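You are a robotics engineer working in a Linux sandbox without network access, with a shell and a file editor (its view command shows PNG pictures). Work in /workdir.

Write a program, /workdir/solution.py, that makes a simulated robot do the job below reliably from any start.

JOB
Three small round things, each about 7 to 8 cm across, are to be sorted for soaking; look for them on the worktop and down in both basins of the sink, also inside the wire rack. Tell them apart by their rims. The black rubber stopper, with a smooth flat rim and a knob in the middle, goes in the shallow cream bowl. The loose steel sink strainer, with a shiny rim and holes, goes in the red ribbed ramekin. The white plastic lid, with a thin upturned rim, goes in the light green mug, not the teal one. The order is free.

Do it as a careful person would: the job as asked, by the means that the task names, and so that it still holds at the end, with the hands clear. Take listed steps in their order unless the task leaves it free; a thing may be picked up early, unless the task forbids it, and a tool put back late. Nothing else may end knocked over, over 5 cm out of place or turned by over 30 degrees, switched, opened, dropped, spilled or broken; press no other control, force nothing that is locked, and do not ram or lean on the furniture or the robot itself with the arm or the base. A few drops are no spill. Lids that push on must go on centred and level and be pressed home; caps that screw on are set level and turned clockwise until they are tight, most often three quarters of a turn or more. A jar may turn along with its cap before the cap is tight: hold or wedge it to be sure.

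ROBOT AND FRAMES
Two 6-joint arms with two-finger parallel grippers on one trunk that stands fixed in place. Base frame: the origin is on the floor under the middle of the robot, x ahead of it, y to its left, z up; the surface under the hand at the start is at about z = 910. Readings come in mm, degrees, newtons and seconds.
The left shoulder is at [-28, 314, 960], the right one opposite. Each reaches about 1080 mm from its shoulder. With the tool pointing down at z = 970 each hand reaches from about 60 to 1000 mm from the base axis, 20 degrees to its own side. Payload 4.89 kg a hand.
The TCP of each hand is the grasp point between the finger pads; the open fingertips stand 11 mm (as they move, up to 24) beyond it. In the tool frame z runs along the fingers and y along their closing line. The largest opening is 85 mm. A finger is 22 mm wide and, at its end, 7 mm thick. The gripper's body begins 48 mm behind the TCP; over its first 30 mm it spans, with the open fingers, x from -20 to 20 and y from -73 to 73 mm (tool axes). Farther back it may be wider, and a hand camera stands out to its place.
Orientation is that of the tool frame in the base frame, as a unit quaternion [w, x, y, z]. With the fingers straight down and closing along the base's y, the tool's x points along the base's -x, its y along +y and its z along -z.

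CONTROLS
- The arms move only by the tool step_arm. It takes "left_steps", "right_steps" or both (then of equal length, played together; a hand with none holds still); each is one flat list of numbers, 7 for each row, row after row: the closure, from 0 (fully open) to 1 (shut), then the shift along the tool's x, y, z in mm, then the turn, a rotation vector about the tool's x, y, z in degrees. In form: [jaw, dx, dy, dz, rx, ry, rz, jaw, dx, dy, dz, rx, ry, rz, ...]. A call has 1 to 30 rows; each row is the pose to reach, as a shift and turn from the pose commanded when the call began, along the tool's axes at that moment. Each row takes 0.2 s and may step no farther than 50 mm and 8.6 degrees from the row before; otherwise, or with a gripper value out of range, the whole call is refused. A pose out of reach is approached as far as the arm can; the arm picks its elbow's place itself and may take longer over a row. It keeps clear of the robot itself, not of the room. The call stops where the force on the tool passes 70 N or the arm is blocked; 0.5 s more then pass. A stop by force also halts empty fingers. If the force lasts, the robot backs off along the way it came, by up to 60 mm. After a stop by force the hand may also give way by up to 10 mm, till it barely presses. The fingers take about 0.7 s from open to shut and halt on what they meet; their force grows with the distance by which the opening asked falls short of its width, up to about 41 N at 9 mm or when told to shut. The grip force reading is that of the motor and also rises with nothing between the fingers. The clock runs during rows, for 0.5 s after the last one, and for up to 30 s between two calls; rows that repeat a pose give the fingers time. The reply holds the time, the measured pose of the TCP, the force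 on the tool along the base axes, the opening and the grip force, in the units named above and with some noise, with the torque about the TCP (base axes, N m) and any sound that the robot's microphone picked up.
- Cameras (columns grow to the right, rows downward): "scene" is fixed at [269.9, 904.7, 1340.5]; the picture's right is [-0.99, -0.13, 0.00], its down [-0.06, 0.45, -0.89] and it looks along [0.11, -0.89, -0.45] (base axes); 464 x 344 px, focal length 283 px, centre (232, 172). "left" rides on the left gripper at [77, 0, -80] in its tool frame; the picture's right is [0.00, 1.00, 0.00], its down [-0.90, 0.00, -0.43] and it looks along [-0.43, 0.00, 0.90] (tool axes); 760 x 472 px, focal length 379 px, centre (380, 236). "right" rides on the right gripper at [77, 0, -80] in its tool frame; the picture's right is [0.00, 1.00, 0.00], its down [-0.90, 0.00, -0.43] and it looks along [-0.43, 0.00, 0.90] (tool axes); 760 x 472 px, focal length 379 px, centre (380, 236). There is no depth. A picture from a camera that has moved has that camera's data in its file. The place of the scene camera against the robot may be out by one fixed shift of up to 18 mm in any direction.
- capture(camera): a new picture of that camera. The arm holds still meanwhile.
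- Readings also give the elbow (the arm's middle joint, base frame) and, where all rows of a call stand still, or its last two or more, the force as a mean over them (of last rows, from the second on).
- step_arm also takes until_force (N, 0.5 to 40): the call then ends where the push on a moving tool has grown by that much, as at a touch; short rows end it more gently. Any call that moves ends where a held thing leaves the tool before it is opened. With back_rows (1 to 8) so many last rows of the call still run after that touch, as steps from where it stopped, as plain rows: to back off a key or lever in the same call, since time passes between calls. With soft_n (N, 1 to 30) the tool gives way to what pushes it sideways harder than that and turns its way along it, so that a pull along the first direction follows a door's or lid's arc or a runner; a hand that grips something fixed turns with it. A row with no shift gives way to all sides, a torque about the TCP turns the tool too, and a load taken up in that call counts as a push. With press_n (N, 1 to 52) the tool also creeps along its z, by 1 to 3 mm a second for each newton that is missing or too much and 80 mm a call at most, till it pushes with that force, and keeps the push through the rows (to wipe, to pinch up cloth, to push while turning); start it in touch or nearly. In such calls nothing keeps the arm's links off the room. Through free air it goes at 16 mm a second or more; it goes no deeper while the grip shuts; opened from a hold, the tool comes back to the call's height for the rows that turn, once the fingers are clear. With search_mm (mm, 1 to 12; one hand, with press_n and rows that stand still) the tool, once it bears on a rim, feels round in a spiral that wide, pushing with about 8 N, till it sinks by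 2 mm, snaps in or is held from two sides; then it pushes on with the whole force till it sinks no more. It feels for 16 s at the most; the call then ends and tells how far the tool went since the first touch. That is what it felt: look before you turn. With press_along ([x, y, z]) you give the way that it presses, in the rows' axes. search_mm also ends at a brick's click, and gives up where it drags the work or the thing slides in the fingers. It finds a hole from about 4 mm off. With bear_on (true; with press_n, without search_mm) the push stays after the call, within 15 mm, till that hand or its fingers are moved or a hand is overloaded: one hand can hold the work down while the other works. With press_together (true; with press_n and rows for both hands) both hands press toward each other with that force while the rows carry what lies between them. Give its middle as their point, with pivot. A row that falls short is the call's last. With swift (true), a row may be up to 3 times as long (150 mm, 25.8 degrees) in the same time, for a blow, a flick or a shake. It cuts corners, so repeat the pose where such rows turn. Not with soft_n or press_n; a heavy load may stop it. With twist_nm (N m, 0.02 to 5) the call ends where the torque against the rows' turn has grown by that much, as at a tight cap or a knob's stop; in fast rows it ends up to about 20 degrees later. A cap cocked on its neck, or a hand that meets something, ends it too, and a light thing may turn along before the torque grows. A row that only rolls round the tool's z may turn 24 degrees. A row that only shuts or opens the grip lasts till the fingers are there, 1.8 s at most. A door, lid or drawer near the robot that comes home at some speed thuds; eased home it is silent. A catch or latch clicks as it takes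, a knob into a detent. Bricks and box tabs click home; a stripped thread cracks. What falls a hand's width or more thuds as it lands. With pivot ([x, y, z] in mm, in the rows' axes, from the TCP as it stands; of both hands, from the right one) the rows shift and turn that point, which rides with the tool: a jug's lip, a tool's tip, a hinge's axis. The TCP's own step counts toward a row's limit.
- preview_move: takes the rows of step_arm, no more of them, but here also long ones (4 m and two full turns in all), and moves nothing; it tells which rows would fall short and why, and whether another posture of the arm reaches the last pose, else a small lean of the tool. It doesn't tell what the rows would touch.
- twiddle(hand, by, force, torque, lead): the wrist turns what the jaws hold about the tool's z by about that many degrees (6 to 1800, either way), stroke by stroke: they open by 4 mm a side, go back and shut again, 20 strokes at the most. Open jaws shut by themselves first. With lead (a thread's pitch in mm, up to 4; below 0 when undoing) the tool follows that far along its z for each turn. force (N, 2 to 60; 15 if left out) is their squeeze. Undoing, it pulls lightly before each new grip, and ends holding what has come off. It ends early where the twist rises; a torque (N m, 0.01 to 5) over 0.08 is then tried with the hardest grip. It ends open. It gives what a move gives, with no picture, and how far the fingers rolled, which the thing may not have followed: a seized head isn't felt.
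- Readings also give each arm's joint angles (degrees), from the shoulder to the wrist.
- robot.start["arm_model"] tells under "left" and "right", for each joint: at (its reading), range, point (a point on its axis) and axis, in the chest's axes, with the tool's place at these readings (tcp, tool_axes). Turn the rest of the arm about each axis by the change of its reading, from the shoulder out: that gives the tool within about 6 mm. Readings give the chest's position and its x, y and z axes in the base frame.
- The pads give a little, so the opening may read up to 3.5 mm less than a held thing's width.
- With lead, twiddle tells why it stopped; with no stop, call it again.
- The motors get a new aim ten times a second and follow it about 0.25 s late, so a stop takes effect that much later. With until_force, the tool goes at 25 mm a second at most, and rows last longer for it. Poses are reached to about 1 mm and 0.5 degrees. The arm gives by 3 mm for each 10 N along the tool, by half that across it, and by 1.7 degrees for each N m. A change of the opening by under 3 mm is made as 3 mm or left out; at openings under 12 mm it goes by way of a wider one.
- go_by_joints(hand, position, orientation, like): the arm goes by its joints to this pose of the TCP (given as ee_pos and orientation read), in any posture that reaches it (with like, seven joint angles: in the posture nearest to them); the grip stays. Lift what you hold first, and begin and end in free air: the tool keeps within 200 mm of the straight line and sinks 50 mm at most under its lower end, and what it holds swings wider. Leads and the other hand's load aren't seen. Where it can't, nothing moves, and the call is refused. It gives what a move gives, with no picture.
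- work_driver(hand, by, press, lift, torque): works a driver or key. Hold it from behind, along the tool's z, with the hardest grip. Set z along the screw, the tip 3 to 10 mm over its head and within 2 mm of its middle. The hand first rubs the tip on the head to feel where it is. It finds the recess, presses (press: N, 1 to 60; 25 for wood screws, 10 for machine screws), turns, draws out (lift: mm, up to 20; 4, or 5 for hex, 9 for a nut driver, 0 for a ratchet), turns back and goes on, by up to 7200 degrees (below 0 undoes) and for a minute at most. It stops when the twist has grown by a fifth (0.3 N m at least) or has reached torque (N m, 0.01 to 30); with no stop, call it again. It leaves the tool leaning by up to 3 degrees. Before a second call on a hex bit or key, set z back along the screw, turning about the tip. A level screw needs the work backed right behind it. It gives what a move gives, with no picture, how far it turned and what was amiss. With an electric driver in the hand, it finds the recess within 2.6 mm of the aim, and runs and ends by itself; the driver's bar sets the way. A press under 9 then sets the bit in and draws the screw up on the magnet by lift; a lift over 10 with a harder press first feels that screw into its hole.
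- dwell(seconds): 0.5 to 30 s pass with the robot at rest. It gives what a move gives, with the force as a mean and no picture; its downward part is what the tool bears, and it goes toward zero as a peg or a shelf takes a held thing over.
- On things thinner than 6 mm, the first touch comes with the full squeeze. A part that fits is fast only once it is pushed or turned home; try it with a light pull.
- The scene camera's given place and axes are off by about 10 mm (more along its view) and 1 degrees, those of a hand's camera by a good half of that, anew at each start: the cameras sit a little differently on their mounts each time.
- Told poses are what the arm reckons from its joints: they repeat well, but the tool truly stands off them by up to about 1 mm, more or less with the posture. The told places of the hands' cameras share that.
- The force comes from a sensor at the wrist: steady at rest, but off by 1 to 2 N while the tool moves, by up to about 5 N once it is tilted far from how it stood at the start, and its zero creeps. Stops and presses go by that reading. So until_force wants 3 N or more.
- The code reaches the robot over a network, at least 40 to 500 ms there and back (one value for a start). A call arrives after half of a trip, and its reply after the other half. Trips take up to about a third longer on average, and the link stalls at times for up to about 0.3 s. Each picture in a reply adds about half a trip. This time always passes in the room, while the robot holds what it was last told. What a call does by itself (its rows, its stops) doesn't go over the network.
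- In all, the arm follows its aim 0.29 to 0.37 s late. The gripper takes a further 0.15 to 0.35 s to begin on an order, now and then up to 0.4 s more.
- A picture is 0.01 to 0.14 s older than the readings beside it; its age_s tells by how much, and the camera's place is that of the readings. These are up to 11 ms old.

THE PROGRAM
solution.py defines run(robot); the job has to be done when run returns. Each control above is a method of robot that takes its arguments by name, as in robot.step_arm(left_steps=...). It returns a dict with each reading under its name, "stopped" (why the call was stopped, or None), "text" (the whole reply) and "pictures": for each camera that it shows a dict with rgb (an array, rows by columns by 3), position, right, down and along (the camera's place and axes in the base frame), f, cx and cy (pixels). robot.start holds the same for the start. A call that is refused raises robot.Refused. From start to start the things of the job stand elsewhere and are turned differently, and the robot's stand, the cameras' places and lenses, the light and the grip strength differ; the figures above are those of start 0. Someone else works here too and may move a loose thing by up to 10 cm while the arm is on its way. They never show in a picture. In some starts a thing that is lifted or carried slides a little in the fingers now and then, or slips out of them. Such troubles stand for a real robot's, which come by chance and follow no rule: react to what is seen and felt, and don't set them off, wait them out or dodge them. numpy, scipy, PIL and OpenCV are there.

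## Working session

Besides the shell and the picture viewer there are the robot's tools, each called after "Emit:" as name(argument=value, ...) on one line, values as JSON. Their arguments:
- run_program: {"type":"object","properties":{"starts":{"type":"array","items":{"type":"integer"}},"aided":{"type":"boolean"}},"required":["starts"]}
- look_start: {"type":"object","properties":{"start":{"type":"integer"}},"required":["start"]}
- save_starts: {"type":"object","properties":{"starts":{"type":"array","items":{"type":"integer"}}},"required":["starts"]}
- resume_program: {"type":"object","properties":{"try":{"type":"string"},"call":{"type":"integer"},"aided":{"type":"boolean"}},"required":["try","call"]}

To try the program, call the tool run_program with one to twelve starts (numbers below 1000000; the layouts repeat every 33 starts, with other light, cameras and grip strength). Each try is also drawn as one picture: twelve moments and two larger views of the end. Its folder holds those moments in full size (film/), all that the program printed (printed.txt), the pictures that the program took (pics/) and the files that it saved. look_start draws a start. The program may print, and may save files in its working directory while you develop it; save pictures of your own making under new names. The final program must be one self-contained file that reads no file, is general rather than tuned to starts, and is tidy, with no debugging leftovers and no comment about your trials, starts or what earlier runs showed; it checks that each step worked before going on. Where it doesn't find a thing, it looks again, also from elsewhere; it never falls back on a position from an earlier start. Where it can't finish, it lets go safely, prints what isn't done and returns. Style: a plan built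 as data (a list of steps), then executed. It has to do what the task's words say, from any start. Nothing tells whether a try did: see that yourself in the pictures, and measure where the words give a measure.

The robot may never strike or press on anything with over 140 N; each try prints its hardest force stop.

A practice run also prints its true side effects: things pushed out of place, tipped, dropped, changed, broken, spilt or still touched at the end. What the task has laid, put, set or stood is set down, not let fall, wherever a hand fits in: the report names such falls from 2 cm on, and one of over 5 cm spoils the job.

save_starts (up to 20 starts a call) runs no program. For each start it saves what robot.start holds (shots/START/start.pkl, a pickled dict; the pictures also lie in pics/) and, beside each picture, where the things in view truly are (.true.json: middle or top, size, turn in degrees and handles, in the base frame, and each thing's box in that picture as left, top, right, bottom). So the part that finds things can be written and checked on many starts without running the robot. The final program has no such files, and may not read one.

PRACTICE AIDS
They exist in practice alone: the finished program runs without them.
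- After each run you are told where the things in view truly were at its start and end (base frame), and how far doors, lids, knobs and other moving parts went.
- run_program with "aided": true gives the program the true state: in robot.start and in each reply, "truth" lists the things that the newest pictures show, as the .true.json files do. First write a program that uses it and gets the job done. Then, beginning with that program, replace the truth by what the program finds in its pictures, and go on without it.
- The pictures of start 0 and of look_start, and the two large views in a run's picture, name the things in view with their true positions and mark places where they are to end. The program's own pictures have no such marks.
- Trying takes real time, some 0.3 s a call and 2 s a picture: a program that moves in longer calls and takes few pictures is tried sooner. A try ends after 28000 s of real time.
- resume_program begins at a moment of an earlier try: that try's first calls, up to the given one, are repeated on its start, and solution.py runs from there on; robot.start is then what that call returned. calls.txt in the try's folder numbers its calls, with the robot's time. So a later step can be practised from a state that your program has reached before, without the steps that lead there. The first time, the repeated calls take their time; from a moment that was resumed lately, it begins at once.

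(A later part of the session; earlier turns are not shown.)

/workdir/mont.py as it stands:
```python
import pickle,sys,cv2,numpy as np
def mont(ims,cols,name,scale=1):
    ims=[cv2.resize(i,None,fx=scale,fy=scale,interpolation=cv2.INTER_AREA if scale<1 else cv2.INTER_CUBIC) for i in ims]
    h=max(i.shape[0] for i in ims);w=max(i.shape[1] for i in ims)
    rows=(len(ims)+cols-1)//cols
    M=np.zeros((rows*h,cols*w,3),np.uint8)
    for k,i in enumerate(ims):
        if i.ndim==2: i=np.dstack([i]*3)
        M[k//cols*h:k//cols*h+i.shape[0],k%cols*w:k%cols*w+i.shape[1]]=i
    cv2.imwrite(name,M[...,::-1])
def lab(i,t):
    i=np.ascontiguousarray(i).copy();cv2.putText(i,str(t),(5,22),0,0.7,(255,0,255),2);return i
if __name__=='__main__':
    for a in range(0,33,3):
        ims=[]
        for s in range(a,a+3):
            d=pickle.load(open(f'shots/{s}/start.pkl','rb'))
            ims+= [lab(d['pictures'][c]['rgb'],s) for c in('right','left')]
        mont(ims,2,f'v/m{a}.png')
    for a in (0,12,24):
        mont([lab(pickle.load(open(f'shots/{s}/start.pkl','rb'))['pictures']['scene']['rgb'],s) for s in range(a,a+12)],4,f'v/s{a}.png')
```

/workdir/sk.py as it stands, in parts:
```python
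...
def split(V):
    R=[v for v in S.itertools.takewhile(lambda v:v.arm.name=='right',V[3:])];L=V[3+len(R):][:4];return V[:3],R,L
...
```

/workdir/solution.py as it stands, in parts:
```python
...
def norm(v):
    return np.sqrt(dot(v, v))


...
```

View /workdir/v/a.png

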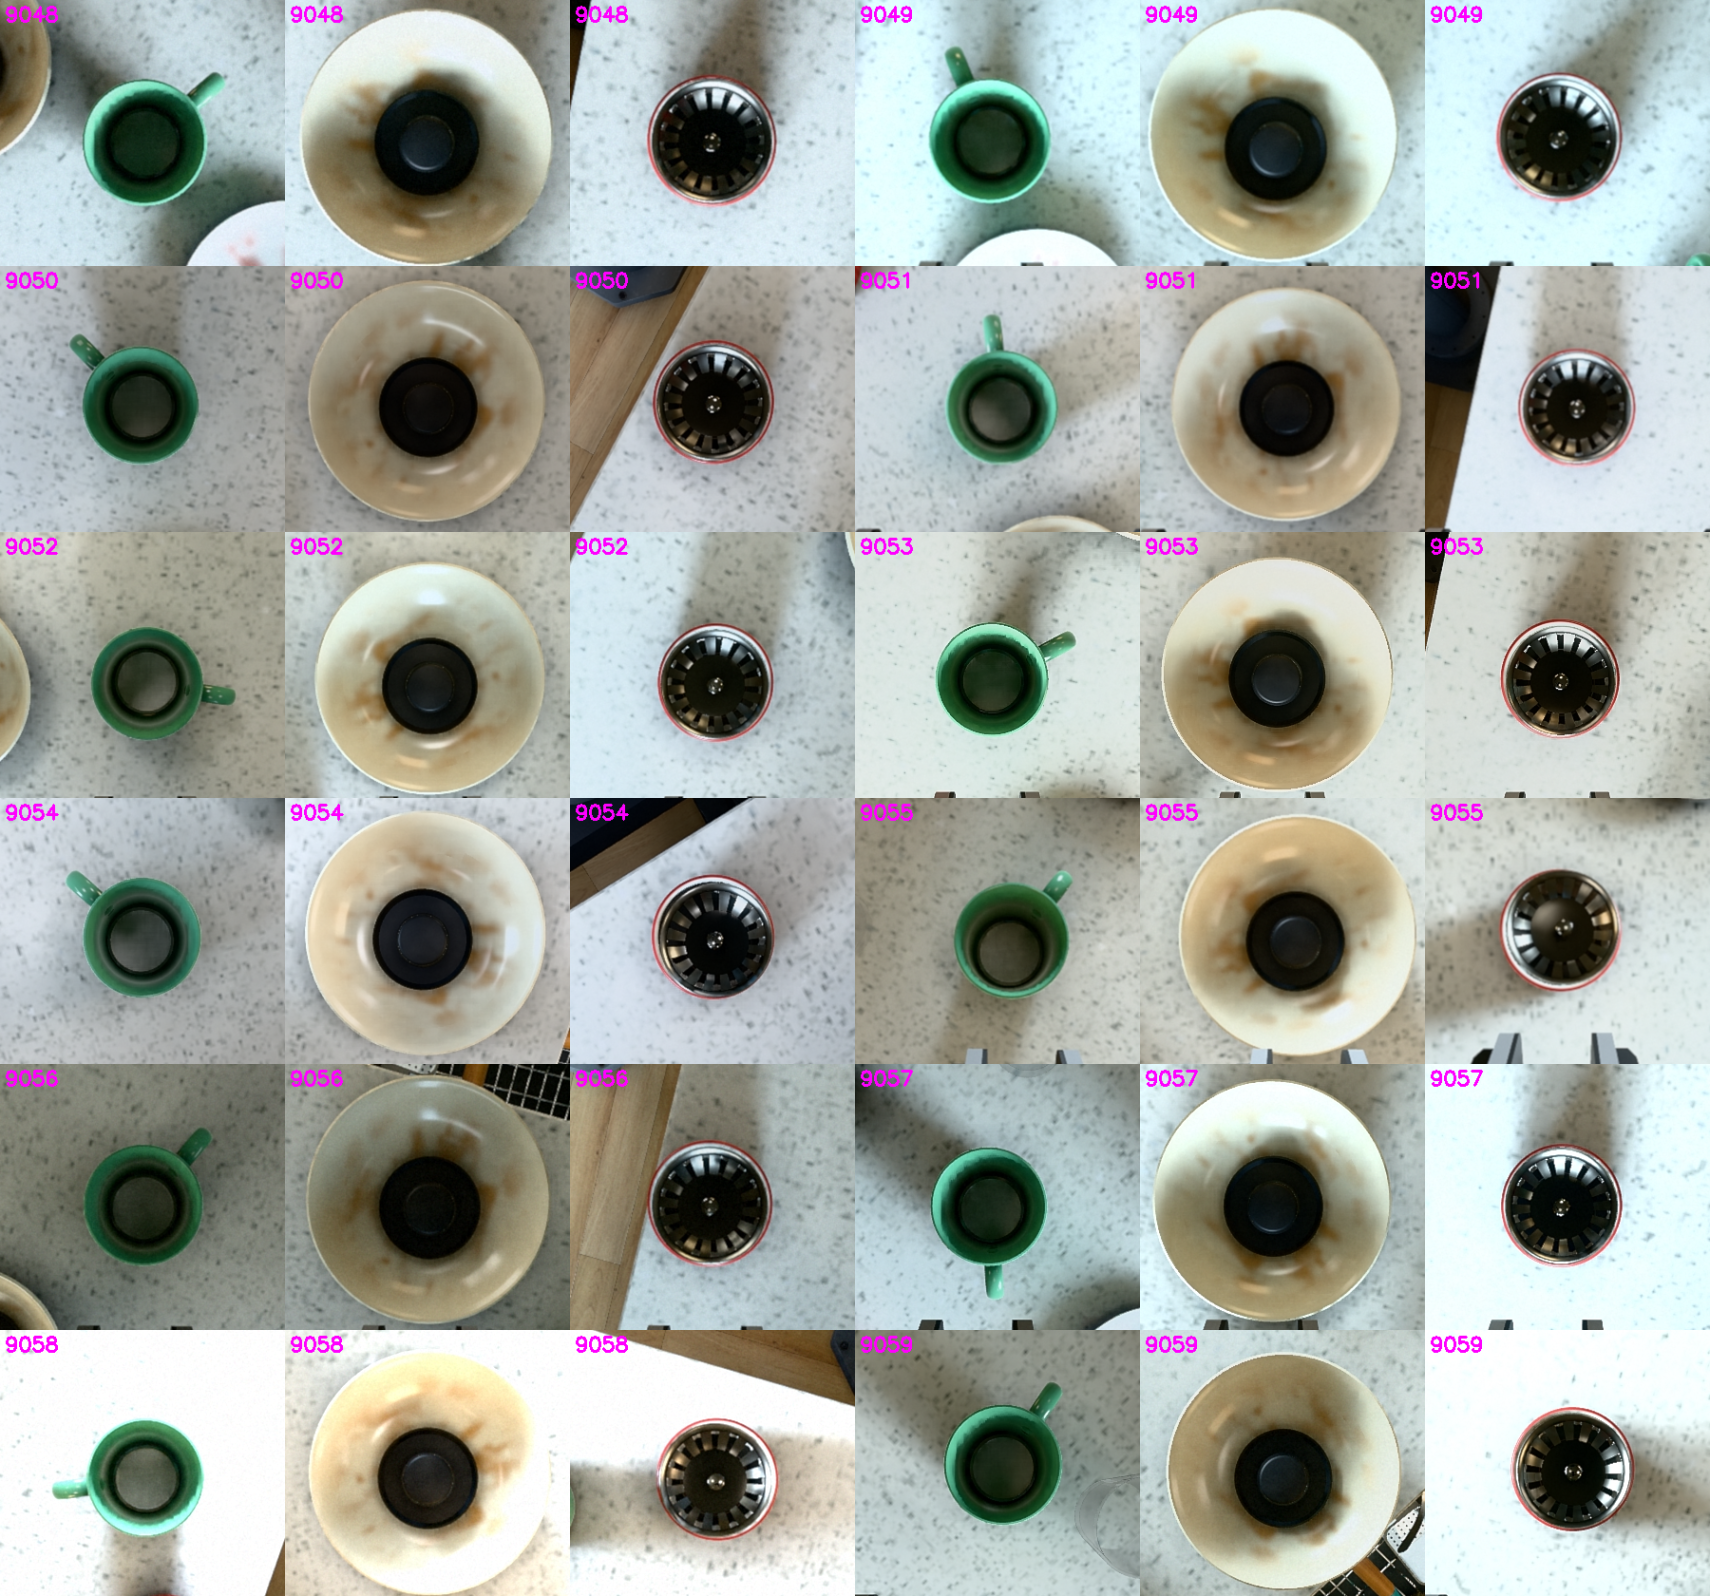

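```bash
cd /workdir && python3 endv.py 059 && cat endv.py && ls
```

```text
import sys,glob,cv2,numpy as np
from PIL import Image
from mont import *
ims=[]
for d in sorted(glob.glob(f'runs/{sys.argv[1]}_start*'),key=lambda d:int(d.split('start')[1])):
    P=sorted(glob.glob(d+'/pics/*.png'))
    for p in P[-3:]:
        ims.append(lab(np.ascontiguousarray(np.array(Image.open(p).convert('RGB'))[20:300,230:530]),d.split('start')[1]))
mont(ims,6,'v/a.png',0.95)
H.npy
__pycache__
ba.py
ba2.py
build.sh
cache
cal0.pkl
cand.out
cand.py
common.py
crops.py
cy.txt
d1.py
d2.py
d3.py
d4.py
dev
ed.py
ends.py
endv.py
ev.pkl
ev.py
ev.txt
f0.out
f0b.out
f0c.out
f1.out
f1.txt
f1b.out
f1c.out
f2.txt
fake.py
feat.py
fv.py
g1.py
g2.py
g3.py
g4.py
g5.py
g6.py
g7.py
g8.py
g9.py
geo.py
hd.py
hd2.pkl
hd2.py
hd3.py
ins.py
ins2.py
ins3.py
ins4.pkl
ins4.py
lean.py
lean2.py
lean3.py
lg.py
lidf.pkl
lidf.py
lidg.py
lidp.py
lidq.py
lidr.pkl
lidr.py
lids.py
lidv.py
light.pkl
light.py
lm.py
m0.txt
m1.txt
m10.py
m2.py
m3.py
m4.py
m5.py
m6.py
m7.py
m8.py
m9.py
mis.py
mkres.py
mont.py
mug.pk
mv.py
oldroutes
pics
pr.py
prof.py
pv.py
rack.npy
ram.pk
replay.py
rm.py
rm2.py
routes0.pkl
routes16.pkl
rp.py
rp2.py
rp3.py
rp4.py
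rp5.py
runs
rz.py
shots
sk.py
sk2.py
solution.py
src
start0
stf.pkl
stf.py
stg.py
t1.py
t2.py
t3.py
t5.py
t6.py
t7.py
tab.py
tab2.py
topmap.py
up.pkl
up.py
up2.pkl
up2.py
up3.pkl
up3.py
ur.py
v
weak.py
wh.py
```

View /workdir/v/a.png

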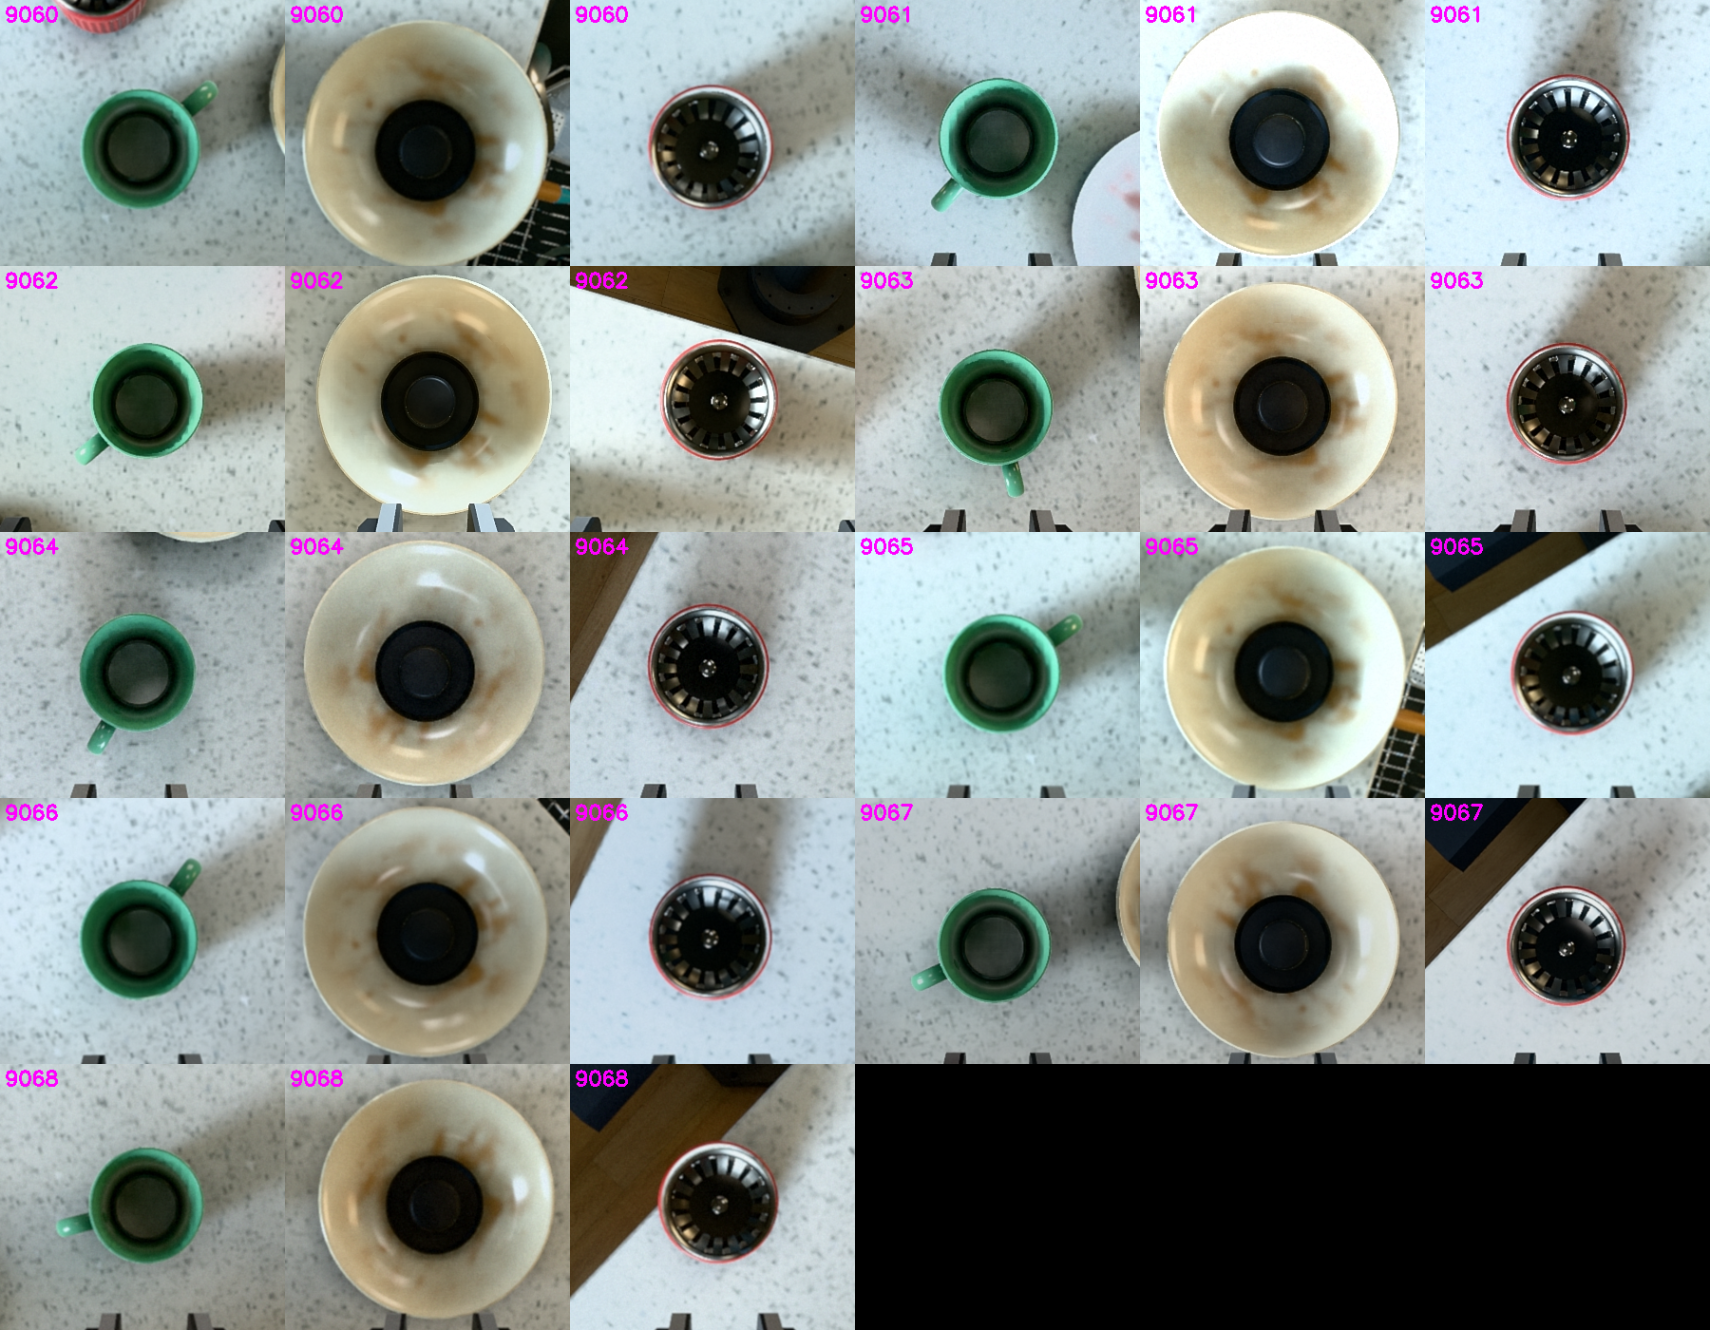

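```bash
cd /workdir && d=$(ls -d runs/059_start9060*) && ls $d $d/pics | head -80 && cat $d/printed.txt && cat ends.py | head -40
```

```text
runs/059_start9060:
calls.txt
film
film.png
pics
printed.txt
solution.py

runs/059_start9060/pics:
000_left.json
000_left.png
000_right.json
000_right.png
000_scene.json
000_scene.png
004_right.json
004_right.png
007_right.json
007_right.png
010_right.json
010_right.png
012_right.json
012_right.png
018_left.json
018_left.png
020_left.json
020_left.png
023_left.json
023_left.png
026_left.json
026_left.png
030_left.json
030_left.png
033_left.json
033_left.png
035_left.json
035_left.png
039_left.json
039_left.png
042_left.json
042_left.png
045_left.json
045_left.png
051_right.json
051_right.png
057_right.json
057_right.png
066_right.json
066_right.png
071_left.json
071_left.png
080_left.json
080_left.png
090_right.json
090_right.png
096_left.json
096_left.png
104_left.json
104_left.png
113_right.json
113_right.png
115_right.json
115_right.png
117_right.json
117_right.png
120_right.json
120_right.png
the plastic lid is in the light green mug
the sink stopper is in the cream bowl
the sink strainer is in the red ramekin
from lg import *
import sys,os
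S=load();ims=[]
for r in sorted(sum([glob.glob(f'runs/{a}*') for a in sys.argv[1:]],[])):
    r=os.path.basename(r);V,room,A,D=loadlog(r+'/',S) if 0 else loadlog(r,S)
    W=[v for v in V if 'lies_in' in v.e['stack']]
    for it in (S.MUG,S.BOWL,S.RAMEKIN):
        c=[v for v in W if it.name in v.e['places'] and S.norm(v.project(v.e['places'][it.name]+[0,0,it.height])-[380,170])<45]
        if not c:ims.append(np.zeros((280,280,3),np.uint8));continue
        v=c[-1];R=140 if it is S.BOWL else 85
        u,w=v.project(v.e['places'][it.name]+[0,0,it.height]).astype(int);im=np.pad(v.rgb,((R,R),(R,R),(0,0)))[w:w+2*R,u:u+2*R]
        ims.append(lab(cv2.resize((255*(im/255.)**(1/1.3)).astype(np.uint8),(280,280),interpolation=cv2.INTER_CUBIC),r[9:]))
    T={}
    for v in V:T.update(v.T)
    print(r,[(k,T[k]['centre'],T[k]['tilt'],T[k]['foot_top_z']) for k in('plastic lid','sink strainer','sink stopper') if k in T])
mont(ims,6,'v/b.png')
```

```bash
cd /workdir && cat > emptyfull.py <<'E'
import glob,json,cv2,numpy as np
from PIL import Image
from mont import *
def load(p):
    j=json.load(open(p[:-4]+'.json'));return j,np.array(Image.open(p).convert('RGB'))
def proj(j,P):
    d=P-np.array(j['position']);z=d@np.array(j['along'])
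    return np.array([j['cx']+j['f']*(d@np.array(j['right']))/z,j['cy']+j['f']*(d@np.array(j['down']))/z]),z
ims=[]
for d in sorted(glob.glob('runs/059_start*')):
    P=[p for p in sorted(glob.glob(d+'/pics/*.png')) if 'scene' not in p]
    j,im=load(P[-3])
    ray=np.array(j['along'])+(378-j['cx'])/j['f']*np.array(j['right'])+(168-j['cy'])/j['f']*np.array(j['down'])
    o=np.array(j['position']);M=o+ray*(1005-o[2])/ray[2]
    c=[]
    for p in P:
        j,im=load(p);(u,v),z=proj(j,M);o=np.array(j['position'])
        if z>0 and 70<u<690 and 70<v<400 and np.linalg.norm((o-M)[:2])<0.35*(o-M)[2]: c.append((p,im,int(u),int(v)))
    for p,im,u,v in (c[0],c[-1]):
        R=80;cr=np.pad(im,((R,R),(R,R),(0,0)))[v:v+2*R,u:u+2*R]
        ims.append(lab(cv2.resize((255*(cr/255.)**(1/1.8)).astype(np.uint8),(270,270),interpolation=cv2.INTER_CUBIC),d[-4:]+' '+p.split('/')[-1][:3]))
mont(ims,6,'v/b.png')
E
python3 emptyfull.py; for d in runs/057_* runs/058_* runs/059_*; do cmp -s $d/solution.py solution.py || echo differs $d; done; echo checked
```

```text
checked
```

View /workdir/v/b.png

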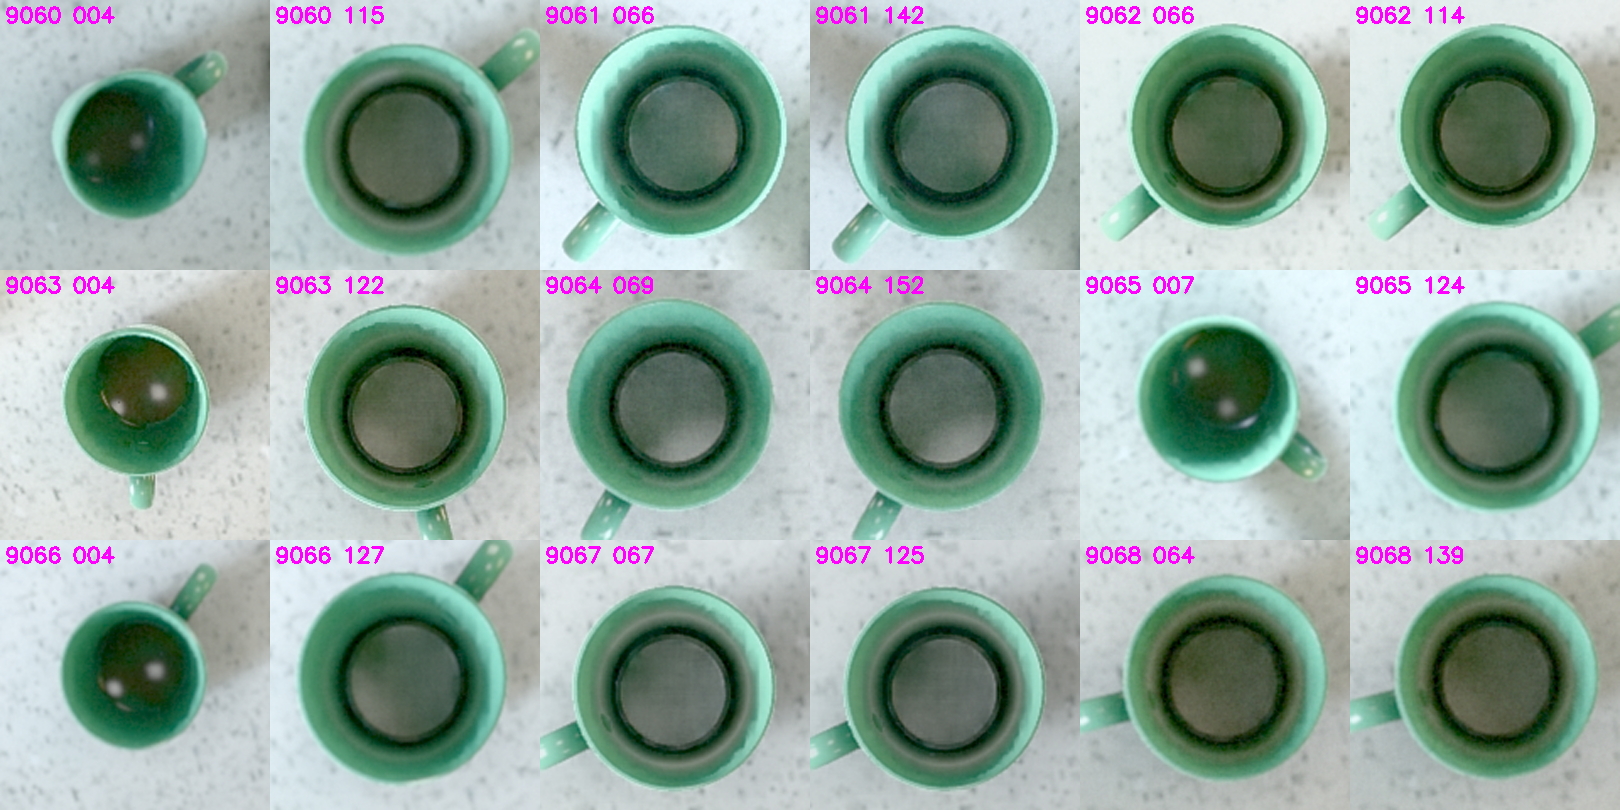

